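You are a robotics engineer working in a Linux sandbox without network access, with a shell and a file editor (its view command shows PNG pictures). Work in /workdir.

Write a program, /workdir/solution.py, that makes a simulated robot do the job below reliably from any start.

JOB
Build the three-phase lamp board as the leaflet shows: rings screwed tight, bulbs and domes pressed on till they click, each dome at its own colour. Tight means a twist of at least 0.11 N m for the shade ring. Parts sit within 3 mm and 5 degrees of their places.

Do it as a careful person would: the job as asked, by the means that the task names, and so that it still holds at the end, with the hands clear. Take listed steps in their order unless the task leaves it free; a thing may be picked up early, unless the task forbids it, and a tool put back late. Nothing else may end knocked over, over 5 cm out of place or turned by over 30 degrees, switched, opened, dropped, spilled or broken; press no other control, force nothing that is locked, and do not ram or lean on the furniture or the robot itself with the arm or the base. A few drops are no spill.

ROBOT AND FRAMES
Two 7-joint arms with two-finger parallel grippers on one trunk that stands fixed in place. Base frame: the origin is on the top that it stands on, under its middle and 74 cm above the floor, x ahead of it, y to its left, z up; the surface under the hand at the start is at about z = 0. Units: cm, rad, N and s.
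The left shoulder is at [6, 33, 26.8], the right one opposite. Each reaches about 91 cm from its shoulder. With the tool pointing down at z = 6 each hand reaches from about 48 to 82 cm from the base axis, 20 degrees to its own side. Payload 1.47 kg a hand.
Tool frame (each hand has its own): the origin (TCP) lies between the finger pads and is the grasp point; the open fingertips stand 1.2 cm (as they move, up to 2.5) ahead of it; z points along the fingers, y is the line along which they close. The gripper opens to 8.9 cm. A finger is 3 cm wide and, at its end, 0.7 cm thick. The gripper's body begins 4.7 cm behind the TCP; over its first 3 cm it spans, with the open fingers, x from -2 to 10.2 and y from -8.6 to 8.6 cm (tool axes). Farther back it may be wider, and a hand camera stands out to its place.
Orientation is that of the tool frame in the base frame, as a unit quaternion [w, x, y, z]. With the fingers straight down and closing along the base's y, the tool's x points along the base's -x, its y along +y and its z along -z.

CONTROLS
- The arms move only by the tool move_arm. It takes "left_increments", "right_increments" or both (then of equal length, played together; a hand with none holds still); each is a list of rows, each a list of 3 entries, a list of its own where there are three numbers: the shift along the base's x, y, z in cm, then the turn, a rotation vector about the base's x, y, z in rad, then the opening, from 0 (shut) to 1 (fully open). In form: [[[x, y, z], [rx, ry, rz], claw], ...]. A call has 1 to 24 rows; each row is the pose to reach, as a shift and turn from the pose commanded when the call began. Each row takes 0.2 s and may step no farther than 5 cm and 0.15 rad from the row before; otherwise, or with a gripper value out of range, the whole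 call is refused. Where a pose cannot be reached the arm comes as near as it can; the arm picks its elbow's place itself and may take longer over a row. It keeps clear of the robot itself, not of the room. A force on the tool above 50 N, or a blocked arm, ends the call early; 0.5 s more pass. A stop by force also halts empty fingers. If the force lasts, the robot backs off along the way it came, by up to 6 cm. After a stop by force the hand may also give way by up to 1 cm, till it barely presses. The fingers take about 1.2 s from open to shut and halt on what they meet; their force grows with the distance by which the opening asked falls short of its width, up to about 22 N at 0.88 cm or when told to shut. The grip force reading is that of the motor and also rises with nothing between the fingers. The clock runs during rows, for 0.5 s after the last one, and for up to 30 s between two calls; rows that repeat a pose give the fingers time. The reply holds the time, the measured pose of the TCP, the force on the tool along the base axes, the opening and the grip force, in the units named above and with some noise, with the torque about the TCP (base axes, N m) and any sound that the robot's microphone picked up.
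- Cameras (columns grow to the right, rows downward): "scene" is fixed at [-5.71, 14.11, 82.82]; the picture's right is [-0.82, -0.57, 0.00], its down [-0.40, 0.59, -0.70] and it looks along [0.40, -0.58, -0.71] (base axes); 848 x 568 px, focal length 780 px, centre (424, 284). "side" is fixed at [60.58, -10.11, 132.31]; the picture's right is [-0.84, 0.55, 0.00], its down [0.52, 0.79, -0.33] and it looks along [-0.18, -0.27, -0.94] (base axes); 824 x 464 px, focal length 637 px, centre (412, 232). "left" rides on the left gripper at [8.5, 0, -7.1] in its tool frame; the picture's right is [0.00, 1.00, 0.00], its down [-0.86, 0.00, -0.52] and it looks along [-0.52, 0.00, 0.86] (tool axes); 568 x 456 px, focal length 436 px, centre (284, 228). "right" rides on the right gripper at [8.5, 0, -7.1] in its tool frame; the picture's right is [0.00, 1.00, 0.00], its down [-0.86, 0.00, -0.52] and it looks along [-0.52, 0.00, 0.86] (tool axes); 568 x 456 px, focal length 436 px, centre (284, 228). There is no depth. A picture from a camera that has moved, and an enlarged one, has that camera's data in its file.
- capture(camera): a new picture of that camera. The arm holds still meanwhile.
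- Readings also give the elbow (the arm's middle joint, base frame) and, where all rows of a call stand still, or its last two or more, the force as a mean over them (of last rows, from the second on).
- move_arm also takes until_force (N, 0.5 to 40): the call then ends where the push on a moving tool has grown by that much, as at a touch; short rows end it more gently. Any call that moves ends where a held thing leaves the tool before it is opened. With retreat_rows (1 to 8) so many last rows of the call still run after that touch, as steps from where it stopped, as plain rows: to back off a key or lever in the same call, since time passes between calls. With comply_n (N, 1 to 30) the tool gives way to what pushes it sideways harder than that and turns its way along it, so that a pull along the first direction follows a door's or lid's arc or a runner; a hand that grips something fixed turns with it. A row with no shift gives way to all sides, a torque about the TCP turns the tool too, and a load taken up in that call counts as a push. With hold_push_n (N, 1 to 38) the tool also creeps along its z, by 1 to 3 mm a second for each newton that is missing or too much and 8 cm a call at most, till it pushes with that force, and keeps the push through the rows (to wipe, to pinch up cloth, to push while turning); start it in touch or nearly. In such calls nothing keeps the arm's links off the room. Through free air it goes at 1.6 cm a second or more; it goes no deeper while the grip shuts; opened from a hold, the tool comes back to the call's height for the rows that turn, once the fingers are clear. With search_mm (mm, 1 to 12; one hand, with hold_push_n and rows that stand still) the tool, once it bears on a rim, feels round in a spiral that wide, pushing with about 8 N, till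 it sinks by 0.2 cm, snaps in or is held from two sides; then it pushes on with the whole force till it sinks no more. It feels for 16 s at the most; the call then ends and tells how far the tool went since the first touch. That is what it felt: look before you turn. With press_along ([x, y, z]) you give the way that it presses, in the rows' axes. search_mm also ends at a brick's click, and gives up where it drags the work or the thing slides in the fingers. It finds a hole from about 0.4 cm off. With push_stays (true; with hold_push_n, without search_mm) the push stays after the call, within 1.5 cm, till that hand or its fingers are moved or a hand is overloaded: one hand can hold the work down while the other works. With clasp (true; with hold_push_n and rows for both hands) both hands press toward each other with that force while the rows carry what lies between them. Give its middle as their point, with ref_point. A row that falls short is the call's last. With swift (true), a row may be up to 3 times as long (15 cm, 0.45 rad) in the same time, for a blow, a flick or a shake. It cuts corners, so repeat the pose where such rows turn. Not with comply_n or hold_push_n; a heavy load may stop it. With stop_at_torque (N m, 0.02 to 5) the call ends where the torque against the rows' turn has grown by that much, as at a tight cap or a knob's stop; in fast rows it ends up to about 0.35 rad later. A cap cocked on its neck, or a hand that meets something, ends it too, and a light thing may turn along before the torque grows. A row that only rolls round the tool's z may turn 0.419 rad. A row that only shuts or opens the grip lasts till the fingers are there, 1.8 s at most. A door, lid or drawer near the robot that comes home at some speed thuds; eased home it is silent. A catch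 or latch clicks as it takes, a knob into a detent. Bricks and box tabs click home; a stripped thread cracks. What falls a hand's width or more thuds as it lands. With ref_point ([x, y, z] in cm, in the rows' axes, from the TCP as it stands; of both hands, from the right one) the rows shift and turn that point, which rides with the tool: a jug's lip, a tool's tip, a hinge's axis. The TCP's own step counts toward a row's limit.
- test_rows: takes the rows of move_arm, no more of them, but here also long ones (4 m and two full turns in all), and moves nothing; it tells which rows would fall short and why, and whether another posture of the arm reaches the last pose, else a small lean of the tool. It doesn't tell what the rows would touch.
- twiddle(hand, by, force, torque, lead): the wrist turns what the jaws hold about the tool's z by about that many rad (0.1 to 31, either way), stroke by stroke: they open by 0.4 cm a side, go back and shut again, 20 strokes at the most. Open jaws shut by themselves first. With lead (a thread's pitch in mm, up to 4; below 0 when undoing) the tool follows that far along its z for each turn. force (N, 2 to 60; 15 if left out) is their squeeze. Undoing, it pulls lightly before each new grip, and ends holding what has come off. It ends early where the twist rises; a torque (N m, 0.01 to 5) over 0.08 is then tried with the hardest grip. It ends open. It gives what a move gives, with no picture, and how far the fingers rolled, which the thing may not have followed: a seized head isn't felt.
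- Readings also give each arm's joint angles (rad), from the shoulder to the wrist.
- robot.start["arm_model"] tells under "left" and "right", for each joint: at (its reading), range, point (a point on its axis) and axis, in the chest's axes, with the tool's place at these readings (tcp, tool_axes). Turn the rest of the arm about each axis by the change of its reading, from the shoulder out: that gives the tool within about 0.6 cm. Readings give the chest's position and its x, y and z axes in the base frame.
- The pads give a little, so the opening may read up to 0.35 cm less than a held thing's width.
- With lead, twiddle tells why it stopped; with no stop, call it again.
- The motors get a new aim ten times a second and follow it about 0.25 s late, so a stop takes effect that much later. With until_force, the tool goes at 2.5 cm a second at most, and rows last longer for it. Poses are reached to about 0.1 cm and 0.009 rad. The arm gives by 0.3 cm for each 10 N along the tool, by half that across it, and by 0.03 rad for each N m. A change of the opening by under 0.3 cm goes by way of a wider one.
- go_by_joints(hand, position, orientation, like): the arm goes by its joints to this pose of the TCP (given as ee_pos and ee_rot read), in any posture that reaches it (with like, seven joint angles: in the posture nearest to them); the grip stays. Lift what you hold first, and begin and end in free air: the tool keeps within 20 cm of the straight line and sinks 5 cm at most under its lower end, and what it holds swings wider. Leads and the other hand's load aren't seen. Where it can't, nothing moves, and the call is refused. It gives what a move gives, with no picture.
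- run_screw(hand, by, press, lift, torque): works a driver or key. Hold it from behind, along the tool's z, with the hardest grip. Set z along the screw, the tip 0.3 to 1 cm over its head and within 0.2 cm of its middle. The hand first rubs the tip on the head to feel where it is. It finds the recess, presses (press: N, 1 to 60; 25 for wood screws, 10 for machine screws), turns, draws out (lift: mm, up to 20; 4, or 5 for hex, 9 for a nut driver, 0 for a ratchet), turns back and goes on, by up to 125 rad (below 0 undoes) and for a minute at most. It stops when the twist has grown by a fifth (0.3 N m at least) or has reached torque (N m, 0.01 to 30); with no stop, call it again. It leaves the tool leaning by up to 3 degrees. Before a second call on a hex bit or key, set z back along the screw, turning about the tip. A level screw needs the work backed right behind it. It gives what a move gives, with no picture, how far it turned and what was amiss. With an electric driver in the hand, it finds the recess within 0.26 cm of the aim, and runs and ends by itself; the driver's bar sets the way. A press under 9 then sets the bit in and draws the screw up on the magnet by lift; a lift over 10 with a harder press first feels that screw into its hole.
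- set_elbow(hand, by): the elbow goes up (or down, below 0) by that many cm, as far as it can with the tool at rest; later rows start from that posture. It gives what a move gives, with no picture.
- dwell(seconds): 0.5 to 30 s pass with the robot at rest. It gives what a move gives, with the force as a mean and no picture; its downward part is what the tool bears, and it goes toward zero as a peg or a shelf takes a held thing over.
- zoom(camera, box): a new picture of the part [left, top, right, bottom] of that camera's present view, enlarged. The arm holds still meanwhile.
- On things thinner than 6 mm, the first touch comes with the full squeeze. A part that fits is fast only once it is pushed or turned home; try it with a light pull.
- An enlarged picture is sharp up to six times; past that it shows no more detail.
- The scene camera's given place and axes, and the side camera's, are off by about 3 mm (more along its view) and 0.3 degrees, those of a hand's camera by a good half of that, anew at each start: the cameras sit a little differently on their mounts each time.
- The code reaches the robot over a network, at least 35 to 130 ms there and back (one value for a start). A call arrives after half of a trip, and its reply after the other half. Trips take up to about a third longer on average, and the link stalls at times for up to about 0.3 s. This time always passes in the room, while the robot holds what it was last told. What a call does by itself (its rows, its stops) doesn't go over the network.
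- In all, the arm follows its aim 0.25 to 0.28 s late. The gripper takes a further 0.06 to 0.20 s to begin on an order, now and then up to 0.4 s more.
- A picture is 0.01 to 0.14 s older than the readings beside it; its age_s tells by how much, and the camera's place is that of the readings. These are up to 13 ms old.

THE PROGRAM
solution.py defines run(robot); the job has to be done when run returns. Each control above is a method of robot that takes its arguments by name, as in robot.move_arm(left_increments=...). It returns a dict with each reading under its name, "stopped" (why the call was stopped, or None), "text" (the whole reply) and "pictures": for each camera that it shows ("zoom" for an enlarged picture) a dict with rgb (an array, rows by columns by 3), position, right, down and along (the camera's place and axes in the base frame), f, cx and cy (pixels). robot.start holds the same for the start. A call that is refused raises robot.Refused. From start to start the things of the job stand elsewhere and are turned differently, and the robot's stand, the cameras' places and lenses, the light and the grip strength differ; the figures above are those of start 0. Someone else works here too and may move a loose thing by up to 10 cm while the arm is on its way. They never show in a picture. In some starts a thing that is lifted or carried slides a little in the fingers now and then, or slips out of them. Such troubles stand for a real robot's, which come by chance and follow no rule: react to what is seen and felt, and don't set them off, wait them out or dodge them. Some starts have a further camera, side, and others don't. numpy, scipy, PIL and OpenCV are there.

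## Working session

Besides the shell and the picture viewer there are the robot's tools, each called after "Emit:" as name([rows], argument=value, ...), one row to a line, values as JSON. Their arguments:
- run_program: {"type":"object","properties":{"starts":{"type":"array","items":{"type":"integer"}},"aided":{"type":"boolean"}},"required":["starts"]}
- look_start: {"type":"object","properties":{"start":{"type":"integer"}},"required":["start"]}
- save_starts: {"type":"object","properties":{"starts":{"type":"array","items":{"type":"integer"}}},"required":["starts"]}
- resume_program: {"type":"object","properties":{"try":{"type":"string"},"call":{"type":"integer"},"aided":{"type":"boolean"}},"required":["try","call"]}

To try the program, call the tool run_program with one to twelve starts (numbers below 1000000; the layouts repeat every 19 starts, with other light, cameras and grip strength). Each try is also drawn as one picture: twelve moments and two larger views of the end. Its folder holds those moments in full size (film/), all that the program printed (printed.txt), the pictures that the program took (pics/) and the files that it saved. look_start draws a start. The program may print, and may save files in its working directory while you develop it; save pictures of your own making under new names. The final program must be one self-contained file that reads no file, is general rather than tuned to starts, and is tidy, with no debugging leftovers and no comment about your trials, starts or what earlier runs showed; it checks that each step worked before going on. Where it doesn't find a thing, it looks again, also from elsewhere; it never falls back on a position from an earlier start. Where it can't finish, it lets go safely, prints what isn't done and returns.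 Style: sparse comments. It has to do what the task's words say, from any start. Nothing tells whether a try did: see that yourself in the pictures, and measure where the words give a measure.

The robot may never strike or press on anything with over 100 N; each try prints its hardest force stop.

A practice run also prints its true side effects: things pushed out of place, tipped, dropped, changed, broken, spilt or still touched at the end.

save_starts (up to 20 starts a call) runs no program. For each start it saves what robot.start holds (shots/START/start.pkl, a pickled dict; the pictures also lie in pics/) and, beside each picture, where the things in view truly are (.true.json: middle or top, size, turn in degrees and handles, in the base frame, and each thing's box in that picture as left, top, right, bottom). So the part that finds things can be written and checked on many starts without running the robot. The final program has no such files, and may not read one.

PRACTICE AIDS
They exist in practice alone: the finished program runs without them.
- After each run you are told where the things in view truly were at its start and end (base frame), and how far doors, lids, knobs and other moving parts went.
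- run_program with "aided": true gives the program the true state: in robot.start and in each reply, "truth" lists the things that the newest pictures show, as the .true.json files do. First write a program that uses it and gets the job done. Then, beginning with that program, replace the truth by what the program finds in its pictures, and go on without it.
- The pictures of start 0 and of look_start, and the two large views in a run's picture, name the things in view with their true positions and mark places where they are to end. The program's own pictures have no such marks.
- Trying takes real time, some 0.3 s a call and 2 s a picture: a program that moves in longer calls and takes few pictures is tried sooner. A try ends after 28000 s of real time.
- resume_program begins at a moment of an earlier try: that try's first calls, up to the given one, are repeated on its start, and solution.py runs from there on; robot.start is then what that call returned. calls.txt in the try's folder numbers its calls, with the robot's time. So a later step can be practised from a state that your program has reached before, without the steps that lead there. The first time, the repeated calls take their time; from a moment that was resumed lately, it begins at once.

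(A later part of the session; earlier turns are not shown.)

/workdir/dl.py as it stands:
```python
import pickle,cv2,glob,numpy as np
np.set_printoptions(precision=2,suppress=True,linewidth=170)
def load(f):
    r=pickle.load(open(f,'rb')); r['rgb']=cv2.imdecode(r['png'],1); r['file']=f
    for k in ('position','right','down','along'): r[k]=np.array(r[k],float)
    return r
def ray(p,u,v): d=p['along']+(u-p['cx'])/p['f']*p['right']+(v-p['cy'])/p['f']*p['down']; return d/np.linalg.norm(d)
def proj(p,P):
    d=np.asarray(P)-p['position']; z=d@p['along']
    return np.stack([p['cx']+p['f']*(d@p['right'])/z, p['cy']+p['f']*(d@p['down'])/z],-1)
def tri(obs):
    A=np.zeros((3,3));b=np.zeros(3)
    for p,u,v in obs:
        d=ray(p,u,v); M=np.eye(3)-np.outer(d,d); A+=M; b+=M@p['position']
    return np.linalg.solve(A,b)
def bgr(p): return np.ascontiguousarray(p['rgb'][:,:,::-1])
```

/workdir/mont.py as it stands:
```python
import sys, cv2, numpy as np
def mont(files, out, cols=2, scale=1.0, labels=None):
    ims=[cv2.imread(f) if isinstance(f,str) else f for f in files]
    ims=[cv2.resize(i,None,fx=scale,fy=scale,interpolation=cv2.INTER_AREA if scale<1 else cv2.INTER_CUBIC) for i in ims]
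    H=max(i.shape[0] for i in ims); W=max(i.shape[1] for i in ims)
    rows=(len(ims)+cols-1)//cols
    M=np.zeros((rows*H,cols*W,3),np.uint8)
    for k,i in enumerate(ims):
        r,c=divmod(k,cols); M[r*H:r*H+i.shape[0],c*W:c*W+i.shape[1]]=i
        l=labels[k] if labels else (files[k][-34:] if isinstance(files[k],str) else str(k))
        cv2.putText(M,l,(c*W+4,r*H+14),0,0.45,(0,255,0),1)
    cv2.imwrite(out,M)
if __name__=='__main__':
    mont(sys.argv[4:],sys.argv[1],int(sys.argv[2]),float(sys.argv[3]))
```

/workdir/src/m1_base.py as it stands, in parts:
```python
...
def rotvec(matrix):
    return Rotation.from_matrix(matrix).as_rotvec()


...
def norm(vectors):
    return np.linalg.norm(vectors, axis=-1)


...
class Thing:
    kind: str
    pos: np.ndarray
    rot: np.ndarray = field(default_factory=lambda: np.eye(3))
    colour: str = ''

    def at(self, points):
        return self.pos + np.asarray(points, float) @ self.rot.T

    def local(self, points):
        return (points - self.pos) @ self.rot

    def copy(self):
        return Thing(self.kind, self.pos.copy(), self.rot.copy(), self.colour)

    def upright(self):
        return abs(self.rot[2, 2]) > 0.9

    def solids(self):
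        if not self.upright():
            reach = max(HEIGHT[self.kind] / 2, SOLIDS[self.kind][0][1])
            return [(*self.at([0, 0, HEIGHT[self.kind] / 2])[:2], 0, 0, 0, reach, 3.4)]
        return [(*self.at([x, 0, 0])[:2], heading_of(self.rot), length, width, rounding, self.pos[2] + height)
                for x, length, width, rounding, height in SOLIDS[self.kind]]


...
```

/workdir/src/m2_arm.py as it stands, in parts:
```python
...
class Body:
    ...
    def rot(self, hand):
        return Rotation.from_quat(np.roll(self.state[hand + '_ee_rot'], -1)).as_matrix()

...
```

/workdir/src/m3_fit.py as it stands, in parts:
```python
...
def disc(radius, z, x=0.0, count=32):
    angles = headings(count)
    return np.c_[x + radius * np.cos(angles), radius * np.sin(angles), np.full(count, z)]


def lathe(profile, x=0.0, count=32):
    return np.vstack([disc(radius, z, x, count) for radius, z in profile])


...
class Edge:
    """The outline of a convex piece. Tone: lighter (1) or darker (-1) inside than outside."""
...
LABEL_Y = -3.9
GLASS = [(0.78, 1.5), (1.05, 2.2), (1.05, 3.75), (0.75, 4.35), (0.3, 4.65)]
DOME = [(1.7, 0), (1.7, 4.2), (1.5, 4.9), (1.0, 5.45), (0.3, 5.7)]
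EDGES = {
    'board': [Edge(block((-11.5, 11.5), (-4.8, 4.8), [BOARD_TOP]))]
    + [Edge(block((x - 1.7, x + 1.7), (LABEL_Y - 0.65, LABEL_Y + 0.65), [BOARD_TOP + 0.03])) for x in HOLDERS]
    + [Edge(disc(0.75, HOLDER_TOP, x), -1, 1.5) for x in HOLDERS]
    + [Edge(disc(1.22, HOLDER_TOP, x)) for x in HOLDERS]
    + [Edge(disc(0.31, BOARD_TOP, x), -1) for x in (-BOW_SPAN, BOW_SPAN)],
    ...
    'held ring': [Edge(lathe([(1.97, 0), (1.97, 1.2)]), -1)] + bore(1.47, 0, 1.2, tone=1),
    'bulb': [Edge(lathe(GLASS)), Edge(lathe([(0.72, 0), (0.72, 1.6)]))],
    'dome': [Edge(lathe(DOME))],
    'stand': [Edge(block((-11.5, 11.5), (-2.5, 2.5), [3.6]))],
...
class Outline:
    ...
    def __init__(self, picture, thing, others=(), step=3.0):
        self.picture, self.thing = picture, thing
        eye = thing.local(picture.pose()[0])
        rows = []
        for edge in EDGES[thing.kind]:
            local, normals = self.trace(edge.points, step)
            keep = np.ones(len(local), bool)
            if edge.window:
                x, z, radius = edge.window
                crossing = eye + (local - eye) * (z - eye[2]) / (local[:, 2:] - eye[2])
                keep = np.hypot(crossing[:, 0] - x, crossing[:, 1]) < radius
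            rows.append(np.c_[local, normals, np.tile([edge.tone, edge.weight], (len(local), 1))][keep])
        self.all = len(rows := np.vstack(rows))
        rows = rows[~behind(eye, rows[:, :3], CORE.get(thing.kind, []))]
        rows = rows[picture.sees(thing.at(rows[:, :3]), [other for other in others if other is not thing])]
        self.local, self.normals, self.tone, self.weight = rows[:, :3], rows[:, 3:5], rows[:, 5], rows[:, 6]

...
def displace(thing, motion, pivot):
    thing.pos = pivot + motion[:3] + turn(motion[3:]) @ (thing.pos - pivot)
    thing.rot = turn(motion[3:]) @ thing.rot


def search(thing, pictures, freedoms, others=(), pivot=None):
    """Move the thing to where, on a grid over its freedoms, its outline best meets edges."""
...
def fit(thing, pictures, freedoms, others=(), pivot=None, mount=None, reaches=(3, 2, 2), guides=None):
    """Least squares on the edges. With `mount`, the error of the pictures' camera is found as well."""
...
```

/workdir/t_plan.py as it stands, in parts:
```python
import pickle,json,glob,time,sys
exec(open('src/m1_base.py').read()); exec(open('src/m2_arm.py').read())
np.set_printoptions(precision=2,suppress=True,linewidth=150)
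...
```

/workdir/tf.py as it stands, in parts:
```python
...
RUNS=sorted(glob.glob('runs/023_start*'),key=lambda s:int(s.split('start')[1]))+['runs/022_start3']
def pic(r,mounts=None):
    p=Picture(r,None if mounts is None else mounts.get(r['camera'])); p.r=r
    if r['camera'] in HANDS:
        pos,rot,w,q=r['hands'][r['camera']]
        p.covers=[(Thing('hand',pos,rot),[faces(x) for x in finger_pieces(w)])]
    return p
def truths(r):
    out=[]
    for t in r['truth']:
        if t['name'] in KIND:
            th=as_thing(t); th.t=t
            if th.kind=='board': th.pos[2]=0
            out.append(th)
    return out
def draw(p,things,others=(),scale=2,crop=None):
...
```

View /workdir/v/a.png

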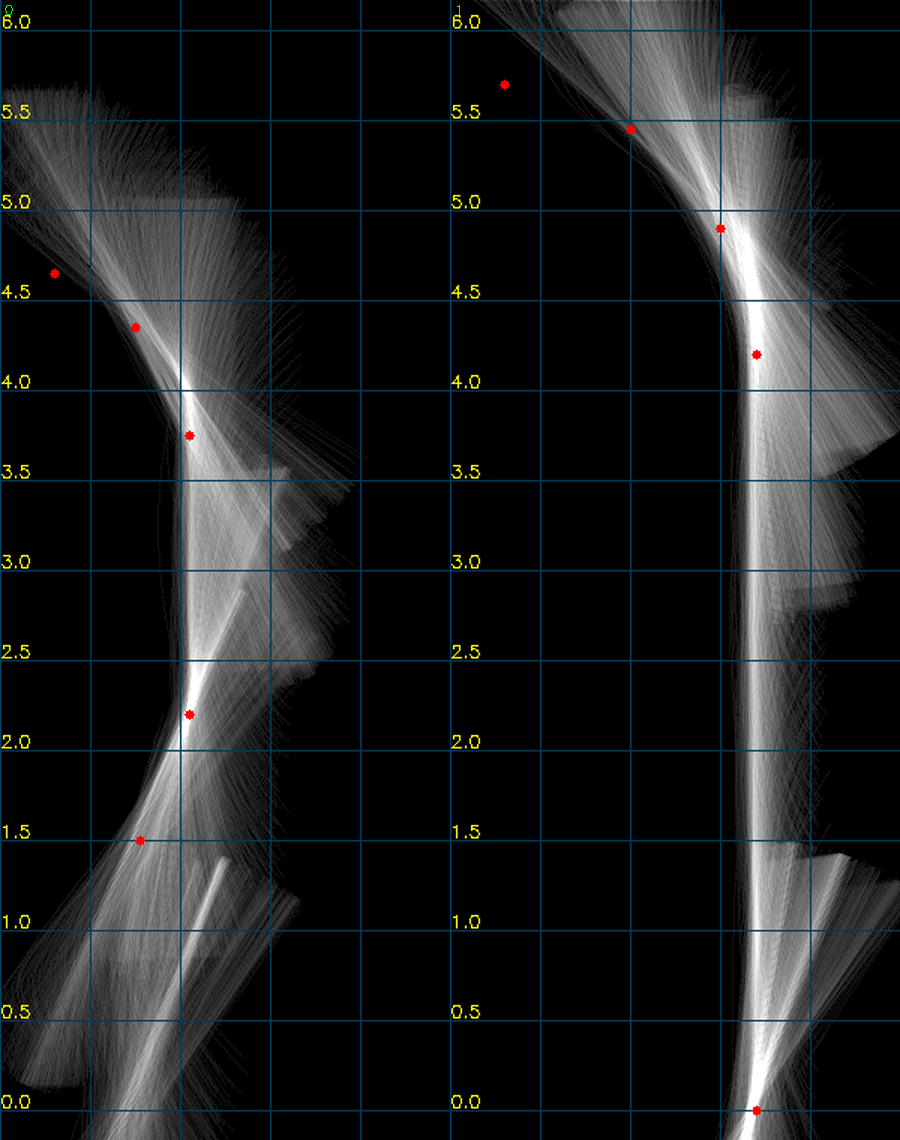

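```bash
cd /workdir && python3 - <<'E'
s=open('src/m3_fit.py').read()
s=s.replace("GLASS = [(0.78, 1.5), (1.05, 2.2), (1.05, 3.75), (0.75, 4.35), (0.3, 4.65)]","GLASS = [(0.72, 1.4), (1.05, 2.2), (1.05, 3.95), (0.52, 4.65)]")
s=s.replace("DOME = [(1.7, 0), (1.7, 4.2), (1.5, 4.9), (1.0, 5.45), (0.3, 5.7)]","DOME = [(1.7, 0), (1.7, 4.5), (1.57, 4.9), (1.3, 5.25), (0.9, 5.55), (0.3, 5.72)]")
s=s.replace("""    'bulb': [Edge(lathe(GLASS)), Edge(lathe([(0.72, 0), (0.72, 1.6)]))],
""","""    'bulb': [Edge(lathe(GLASS), 1), Edge(disc(1.05, 3.95), 1, 0.5)],
    'held bulb': [Edge(lathe(GLASS)), Edge(lathe([(0.7, 0), (0.7, 1.6)]))],
""")
s=s.replace("for edge in EDGES[thing.kind]:","for edge in thing.held and EDGES.get('held ' + thing.kind) or EDGES[thing.kind]:")
open('src/m3_fit.py','w').write(s)
s=open('src/m1_base.py').read()
s=s.replace("    colour: str = ''\n","    colour: str = ''\n    held: bool = False\n").replace("self.rot.copy(), self.colour)","self.rot.copy(), self.colour, self.held)")
open('src/m1_base.py','w').write(s)
E
python3 t8.py bulb dome
cat > t10.py <<'E'
exec(open('tf.py').read())
M=pickle.load(open('mounts.pkl','rb'))
ims=[];labs=[]
rng=np.random.default_rng(1)
tag=sys.argv[1]
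for kind in sys.argv[2:]:
    E=[]
    for run in RUNS:
        for f in sorted(glob.glob(run+f'/d*{tag}_{kind}.pkl')):
            r=load(f)
            if r['camera'] not in M[run]: continue
            p=pic(r,M[run]); g=Thing(kind,np.array(r['guess'][1]),np.array(r['guess'][2]),held=True)
            pos,R,w,q=r['hands'][r['camera']]
            c=[t for t in truths(r) if t.kind==kind]
            if not c: continue
            tr=min(c,key=lambda t:norm(t.pos-g.pos))
            fr=np.array([np.r_[R[:,0]*0.4,0,0,0],np.r_[R[:,2]*0.4,0,0,0],np.r_[0,0,0,R[:,1]*0.08],np.r_[R[:,1]*0.05,0,0,0]])
            t=g.copy(); displace(t,rng.uniform(-.8,.8,3)@fr[:3],pos)
            search(t,[p],fr[:3],pivot=pos)
            m=fit(t,[p],fr,pivot=pos)
            e=(t.pos-g.pos)@R; tilt=np.degrees(rotvec(t.rot@g.rot.T)@R[:,1])
            E.append(np.r_[e,tilt,m.share,m.visible,(tr.pos-g.pos)@R,m.doubt[:3]*[.4,.4,4.6]])
            bad=norm(e)>0.25 or m.share<0.55 or abs(tilt)>2.5
            if bad: print(f,E[-1])
            if (bad or len(E)%25==1) and len(ims)<12: ims.append(draw(p,[t],(),1.5)); labs.append(f[9:])
    E=np.array(E); print(kind,len(E),'\nmean',E.mean(0),'\nstd',E.std(0),'\nmin',E.min(0),'\nmax',E.max(0))
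mont(ims,'v/a.png',3,0.75,labs)
E
python3 t10.py held ring bulb dome plate | tail -60
```

```text
bulb 33 mean [-0.02 -0.01  0.    0.92  1.  ] std [0.05 0.06 0.   0.07 0.  ] min [-0.13 -0.09  0.    0.72  1.  ] max [0.05 0.11 0.   0.99 1.  ]
dome 33 mean [-0.01 -0.02  0.    0.98  1.  ] std [0.05 0.05 0.   0.05 0.  ] min [-0.12 -0.15  0.    0.7   1.  ] max [0.1 0.1 0.  1.  1. ]
runs/023_start0/d070_held_bulb.pkl [-0.28  0.02  0.31  0.99  0.91  0.55  0.04 -0.02  0.01  0.17  0.11  1.37]
runs/023_start1/d060_held_bulb.pkl [-0.27  0.02  0.28  0.01  0.81  0.57 -0.01 -0.01 -0.03  0.16  0.11  1.32]
runs/023_start1/d072_held_bulb.pkl [-0.16  0.03  0.2   0.75  0.82  0.55  0.01 -0.   -0.03  0.17  0.12  1.38]
runs/023_start2/d054_held_bulb.pkl [-0.37  0.    0.1  -3.65  0.83  0.54 -0.07  0.04 -0.02  0.15  0.11  1.27]
runs/023_start4/d073_held_bulb.pkl [ 0.1   0.01 -0.4  -1.74  0.92  0.53 -0.07  0.   -0.11  0.15  0.11  1.26]
runs/023_start5/d057_held_bulb.pkl [-0.34  0.01  0.19 -2.57  0.78  0.55  0.02  0.05 -0.    0.16  0.12  1.4 ]
runs/023_start5/d060_held_bulb.pkl [-0.21  0.05 -0.08 -4.27  0.83  0.55 -0.02 -0.02 -0.01  0.14  0.11  1.09]
runs/023_start5/d066_held_bulb.pkl [-0.13  0.02 -0.03 -2.78  0.88  0.52 -0.01  0.02 -0.02  0.14  0.1   1.22]
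runs/023_start5/d069_held_bulb.pkl [-0.32  0.02  0.25 -0.48  0.84  0.54 -0.02  0.05 -0.03  0.18  0.12  1.51]
runs/023_start5/d075_held_bulb.pkl [-0.27  0.03 -0.07 -3.21  0.88  0.54 -0.03  0.05 -0.1   0.17  0.12  1.41]
runs/023_start5/d078_held_bulb.pkl [-0.16  0.02  0.2   1.21  0.75  0.55 -0.09  0.01  0.02  0.18  0.12  1.53]
runs/023_start6/d063_held_bulb.pkl [-0.15 -0.01 -0.22 -2.77  0.98  0.54 -0.07 -0.02 -0.01  0.15  0.11  1.28]
runs/023_start6/d072_held_bulb.pkl [-0.25 -0.02  0.1  -1.9   0.9   0.54 -0.04 -0.05  0.05  0.18  0.13  1.53]
runs/023_start7/d054_held_bulb.pkl [-0.33 -0.03  0.24  0.04  0.88  0.54  0.   -0.04 -0.04  0.16  0.1   1.32]
runs/023_start7/d063_held_bulb.pkl [ 0.01  0.01 -0.11 -3.2   0.78  0.54  0.08  0.09 -0.03  0.13  0.1   1.1 ]
runs/023_start7/d076_held_bulb.pkl [-0.24  0.    0.15  0.59  0.87  0.54 -0.    0.05 -0.1   0.15  0.09  1.25]
runs/023_start9/d060_held_bulb.pkl [-0.35  0.    0.26  0.08  0.87  0.55  0.03 -0.01 -0.05  0.16  0.1   1.4 ]
runs/023_start9/d069_held_bulb.pkl [-0.02 -0.   -0.21 -2.51  0.98  0.46 -0.04 -0.05 -0.03  0.12  0.08  0.99]
runs/023_start9/d072_held_bulb.pkl [ 0.28 -0.   -0.18  1.15  0.87  0.49 -0.01 -0.03  0.01  0.14  0.1   0.93]
runs/023_start11/d060_held_bulb.pkl [-0.4  -0.01  0.17 -1.47  0.93  0.55  0.01 -0.06 -0.12  0.16  0.11  1.39]
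runs/023_start15/d051_held_bulb.pkl [ 0.09 -0.01 -0.25 -1.62  0.87  0.56 -0.08  0.    0.02  0.15  0.1   1.23]
runs/022_start3/d060_held_bulb.pkl [-0.19 -0.    0.25 -0.14  0.88  0.55  0.01  0.04 -0.03  0.15  0.1   1.41]
runs/022_start3/d063_held_bulb.pkl [-0.16 -0.04 -0.08 -3.99  0.92  0.53 -0.05 -0.   -0.05  0.13  0.1   1.08]
runs/022_start3/d069_held_bulb.pkl [-0.18  0.    0.24  0.06  0.81  0.57  0.06  0.03 -0.06  0.15  0.1   1.33]
runs/022_start3/d072_held_bulb.pkl [-0.15 -0.04  0.2  -1.12  0.83  0.57  0.1  -0.07 -0.06  0.16  0.12  1.46]
bulb 66 
mean [-0.12  0.    0.   -1.16  0.88  0.54 -0.   -0.   -0.04  0.15  0.11  1.26] 
std [0.12 0.02 0.15 1.31 0.06 0.02 0.04 0.04 0.05 0.02 0.01 0.16] 
min [-0.4  -0.04 -0.4  -4.27  0.75  0.46 -0.09 -0.07 -0.19  0.12  0.08  0.93] 
max [0.28 0.05 0.31 1.41 1.   0.57 0.1  0.09 0.05 0.2  0.14 1.62]
runs/023_start0/d082_held_dome.pkl [ 0.18 -0.04  0.04  2.54  0.92  0.55  0.09 -0.07  0.05  0.17  0.09  2.08]
runs/023_start0/d091_held_dome.pkl [ 0.11  0.   -0.04  2.54  0.93  0.63  0.04 -0.03  0.04  0.15  0.08  1.79]
runs/023_start1/d078_held_dome.pkl [ 0.02  0.03  0.11  3.91  0.9   0.56 -0.03 -0.01  0.03  0.19  0.1   2.23]
runs/023_start2/d082_held_dome.pkl [ 0.07  0.01  0.03  2.94  0.88  0.63 -0.01 -0.03  0.04  0.17  0.09  1.91]
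runs/023_start5/d084_held_dome.pkl [ 0.01 -0.01  0.03  3.    0.82  0.62 -0.04  0.03  0.09  0.17  0.09  1.87]
runs/023_start6/d081_held_dome.pkl [-0.03  0.01 -0.07  3.16  0.89  0.49 -0.05 -0.04  0.01  0.17  0.08  2.04]
runs/023_start6/d087_held_dome.pkl [-0.04 -0.    0.02  3.55  0.84  0.62  0.01 -0.    0.01  0.18  0.09  2.05]
runs/023_start6/d099_held_dome.pkl [ 0.09 -0.03 -0.03  2.93  0.97  0.66  0.12 -0.11 -0.04  0.15  0.07  1.29]
runs/023_start7/d082_held_dome.pkl [ 0.1  -0.   -0.01  2.63  0.94  0.53  0.05  0.01  0.06  0.17  0.08  2.03]
runs/023_start7/d085_held_dome.pkl [ 0.15  0.02 -0.23 -2.63  0.91  0.56  0.03 -0.01  0.06  0.16  0.1   1.79]
runs/023_start9/d078_held_dome.pkl [-0.15  0.01  0.23  1.76  0.78  0.57  0.07 -0.02  0.09  0.21  0.1   2.28]
runs/023_start9/d096_held_dome.pkl [ 0.12  0.02  0.08  4.08  0.84  0.62  0.08 -0.06  0.09  0.15  0.07  1.82]
runs/023_start11/d091_held_dome.pkl [ 0.14  0.03 -0.3  -3.15  0.77  0.63 -0.01  0.08 -0.05  0.14  0.09  1.63]
runs/023_start11/d094_held_dome.pkl [0.13 0.01 0.01 5.51 0.92 0.62 0.09 0.02 0.   0.17 0.08 2.06]
runs/023_start15/d090_held_dome.pkl [ 0.09 -0.02  0.04  2.8   0.97  0.55  0.03 -0.05  0.03  0.18  0.1   2.12]
runs/023_start15/d099_held_dome.pkl [-0.18  0.01  0.09 -3.28  0.75  0.62 -0.03  0.05  0.1   0.15  0.08  1.62]
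runs/022_start3/d078_held_dome.pkl [ 0.13 -0.03  0.09  3.22  0.85  0.57 -0.    0.06  0.04  0.19  0.09  2.11]
runs/022_start3/d096_held_dome.pkl [ 0.14 -0.   -0.01  2.75  0.96  0.59 -0.07 -0.04 -0.02  0.15  0.08  1.81]
dome 64 
mean [ 0.05  0.   -0.04  0.92  0.89  0.6   0.01 -0.01  0.03  0.16  0.08  1.87] 
std [0.1  0.02 0.1  1.82 0.06 0.05 0.05 0.05 0.04 0.03 0.02 0.46] 
min [-0.19 -0.04 -0.3  -3.28  0.75  0.46 -0.12 -0.13 -0.06  0.04  0.02  1.28] 
max [0.21 0.06 0.23 5.51 0.98 0.76 0.12 0.09 0.12 0.21 0.11 4.26]
runs/023_start4/d011_held_plate.pkl [ 0.16  0.04 -0.25  1.84  0.7   0.39  0.    0.03  0.04  0.02  0.02  0.34]
runs/023_start6/d013_held_plate.pkl [ 0.12  0.03 -0.25  1.27  0.65  0.2   0.01  0.03 -0.01  0.01  0.01  0.15]
plate 22 
mean [ 0.05  0.   -0.08 -0.11  0.82  0.44 -0.01  0.01 -0.    0.01  0.02  0.2 ] 
std [0.06 0.02 0.11 0.93 0.1  0.11 0.05 0.05 0.03 0.01 0.   0.07] 
min [-0.05 -0.04 -0.25 -1.62  0.58  0.2  -0.18 -0.08 -0.08  0.01  0.01  0.11] 
max [0.18 0.04 0.15 1.84 0.96 0.59 0.06 0.1  0.06 0.04 0.03 0.37]
```

View /workdir/v/a.png

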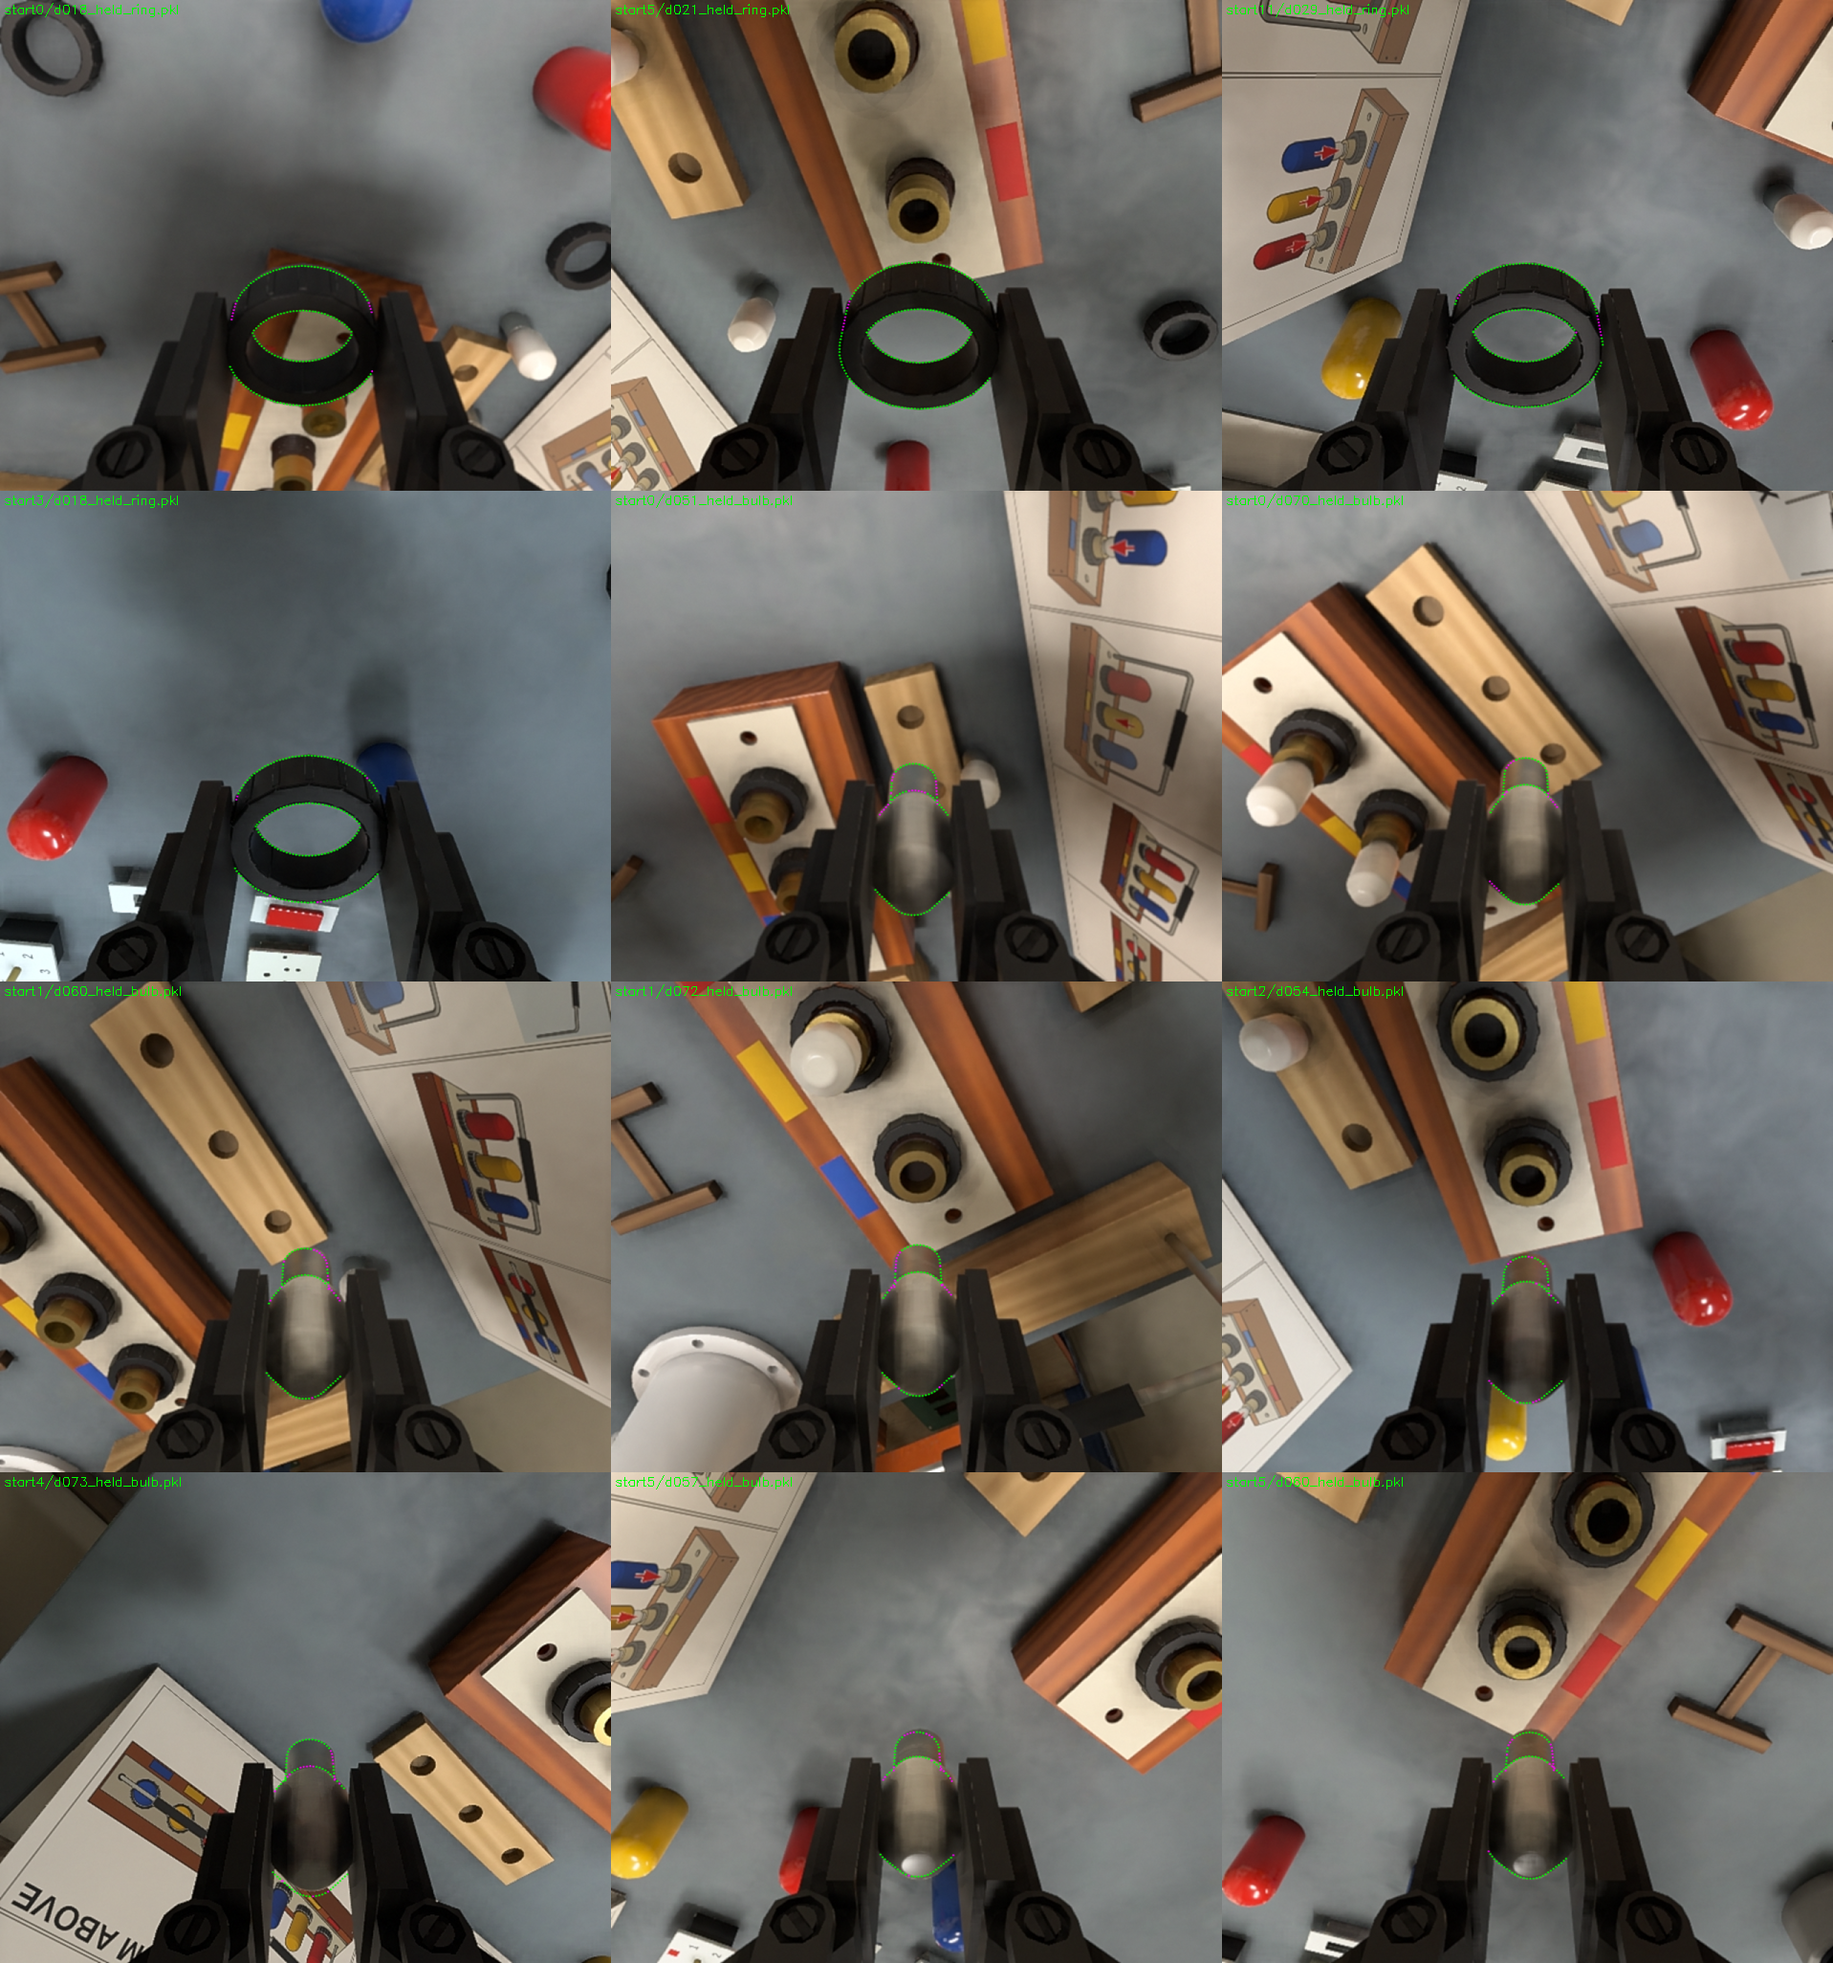

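```bash
cd /workdir && python3 t8.py plate bow && cp v/a.png v/b.png && python3 t10.py held plate bow | tail -32
```

```text
plate 12 mean [-0.02 -0.01 -0.05  0.96  0.79] std [0.07 0.07 0.33 0.03 0.21] min [-0.12 -0.1  -0.52  0.91  0.42] max [0.1  0.14 0.64 0.98 1.  ]
runs/023_start0/d105_refine_bow.pkl [-0.53 -0.08  0.29  0.86  0.62]
bow 10 mean [-0.02  0.    0.01  0.92  0.59] std [0.18 0.04 0.27 0.04 0.01] min [-0.53 -0.08 -0.42  0.83  0.57] max [0.12 0.05 0.35 0.95 0.62]
runs/023_start4/d011_held_plate.pkl [ 0.16  0.03 -0.27  2.25  0.71  0.39  0.    0.03  0.04  0.03  0.02  0.34]
runs/023_start6/d013_held_plate.pkl [ 0.14  0.02 -0.26  1.28  0.66  0.19  0.01  0.03 -0.01  0.01  0.01  0.15]
plate 22 
mean [ 0.04  0.01 -0.08 -0.38  0.83  0.44 -0.01  0.01 -0.    0.01  0.02  0.2 ] 
std [0.07 0.02 0.11 1.07 0.1  0.1  0.05 0.05 0.03 0.01 0.   0.07] 
min [-0.07 -0.03 -0.27 -1.75  0.59  0.19 -0.18 -0.08 -0.08  0.01  0.01  0.11] 
max [0.18 0.04 0.15 2.25 0.94 0.59 0.06 0.1  0.06 0.03 0.02 0.34]
runs/023_start0/d106_held_bow.pkl [-0.21  0.01  0.18 -0.94  0.93  0.34  0.05  0.02  0.03  0.02  0.04  0.35]
runs/023_start1/d115_held_bow.pkl [ 0.89 -0.02 -0.25  3.22  0.72  0.32  0.01  0.04  0.    0.03  0.05  0.48]
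runs/023_start1/d119_held_bow.pkl [-0.61 -0.01  0.52 -1.67  0.71  0.34  0.01 -0.02 -0.01  0.04  0.08  0.78]
runs/023_start2/d113_held_bow.pkl [ -2.87  -0.04   0.53 -11.66   0.33   0.34  -0.03   0.     0.01   0.13   0.25   0.75]
runs/023_start4/d113_held_bow.pkl [-0.6   0.02  0.24 -2.76  0.68  0.3   0.11  0.04 -0.02  0.04  0.07  0.75]
runs/023_start5/d115_held_bow.pkl [ 1.05 -0.01 -0.33  4.06  0.66  0.35  0.02 -0.18  0.04  0.04  0.1   0.87]
runs/023_start5/d119_held_bow.pkl [-0.47  0.01  0.15 -0.9   0.27  0.39 -0.06  0.07 -0.07  0.07  0.09  0.83]
runs/023_start6/d113_held_bow.pkl [-0.35 -0.04 -0.14 -1.66  0.87  0.29 -0.02  0.01  0.09  0.05  0.1   1.16]
runs/023_start9/d109_held_bow.pkl [-0.28 -0.04  0.08 -0.84  0.91  0.33 -0.04 -0.11 -0.    0.02  0.04  0.35]
bow 20 
mean [-0.19 -0.01  0.09 -0.79  0.79  0.32  0.01 -0.04  0.04  0.04  0.07  0.57] 
std [0.73 0.02 0.2  2.89 0.19 0.03 0.05 0.07 0.04 0.02 0.05 0.22] 
min [ -2.87  -0.04  -0.33 -11.66   0.27   0.28  -0.07  -0.18  -0.07   0.02   0.04   0.35] 
max [1.05 0.03 0.53 4.06 0.94 0.39 0.11 0.07 0.1  0.13 0.25 1.16]
```

View /workdir/v/b.png

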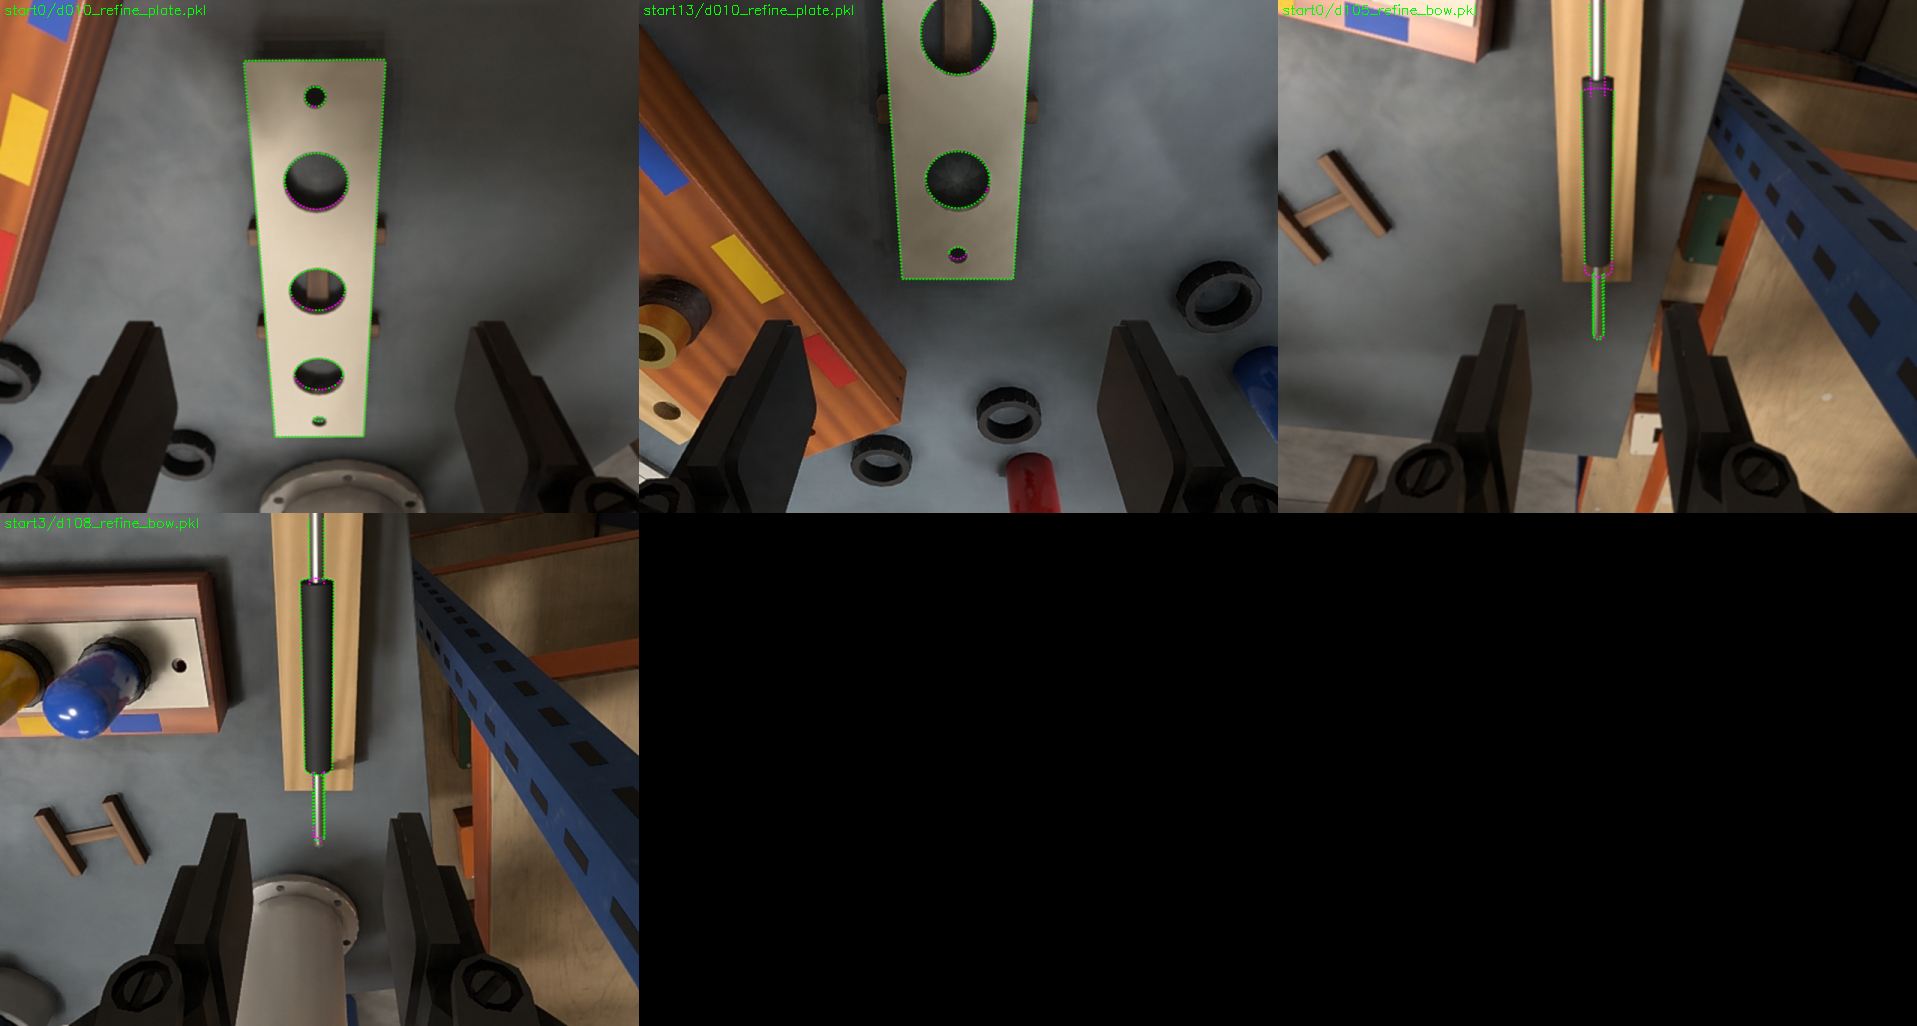

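View /workdir/v/a.png

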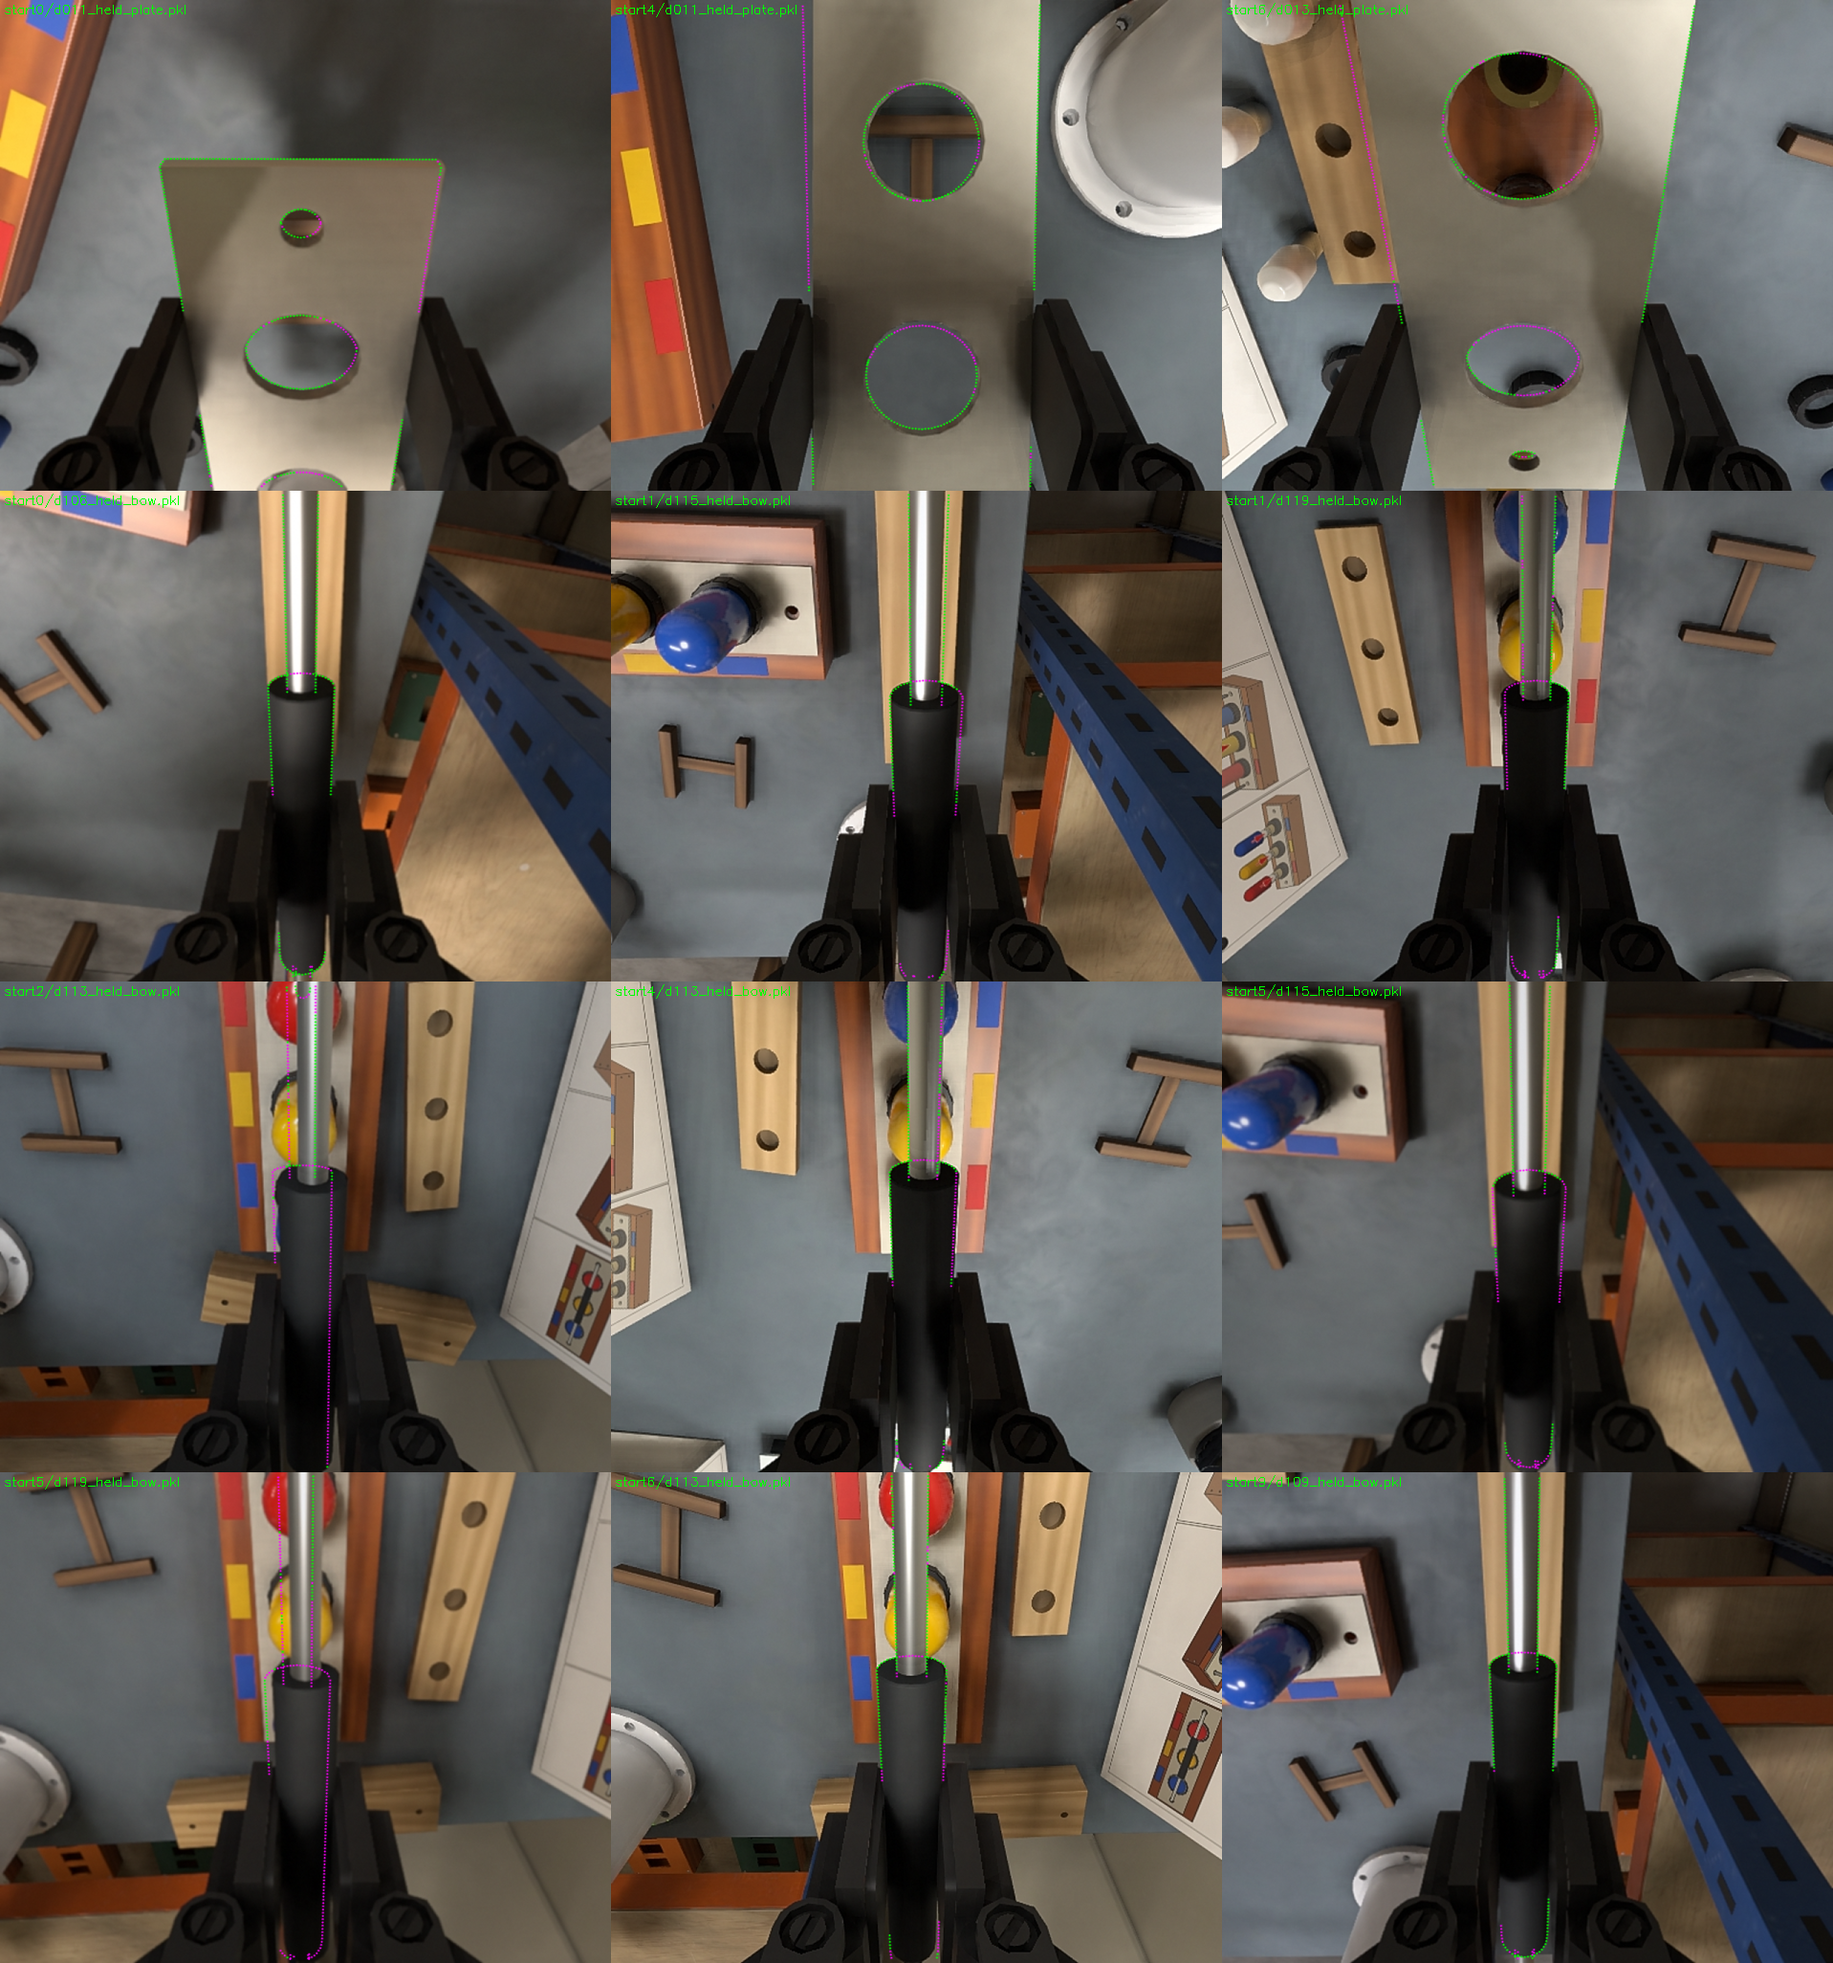

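```bash
cd /workdir && python3 -c "
from dl import *; from mont import mont
import os
fs=[sorted(glob.glob(r+'/d*bowscene.pkl'))[-1] for r in sorted(glob.glob('runs/023_*'))+['runs/022_start3'] if glob.glob(r+'/d*bowscene.pkl')]
rs=[load(f) for f in fs]
for r in rs: print(r['file'],r['position'],r['f'],[h for h in r['hands'] if r['hands'][h][2]<3])
mont([bgr(r) for r in rs],'v/a.png',3,0.75,[f[9:] for f in fs])
"
```

```text
runs/023_start0/d112_bowscene.pkl [-5.71 14.11 82.82] 780.3 ['right']
runs/023_start1/d121_bowscene.pkl [35.87 56.55 67.57] 697.3 ['right']
runs/023_start15/d111_bowscene.pkl [-21.91  27.65  76.48] 780.3 ['right']
runs/023_start2/d115_bowscene.pkl [-17.2   25.93  83.93] 716.8 ['right']
runs/023_start4/d115_bowscene.pkl [-8.28 25.95 78.94] 686.7 ['right']
runs/023_start5/d121_bowscene.pkl [41.05 56.89 70.16] 687.9 ['right']
runs/023_start6/d115_bowscene.pkl [-19.05  27.02  84.09] 631.3 ['right']
runs/023_start7/d115_bowscene.pkl [60.68 38.07 72.96] 780.3 ['right']
runs/023_start9/d115_bowscene.pkl [-23.36  35.74 108.15] 780.3 ['right']
```

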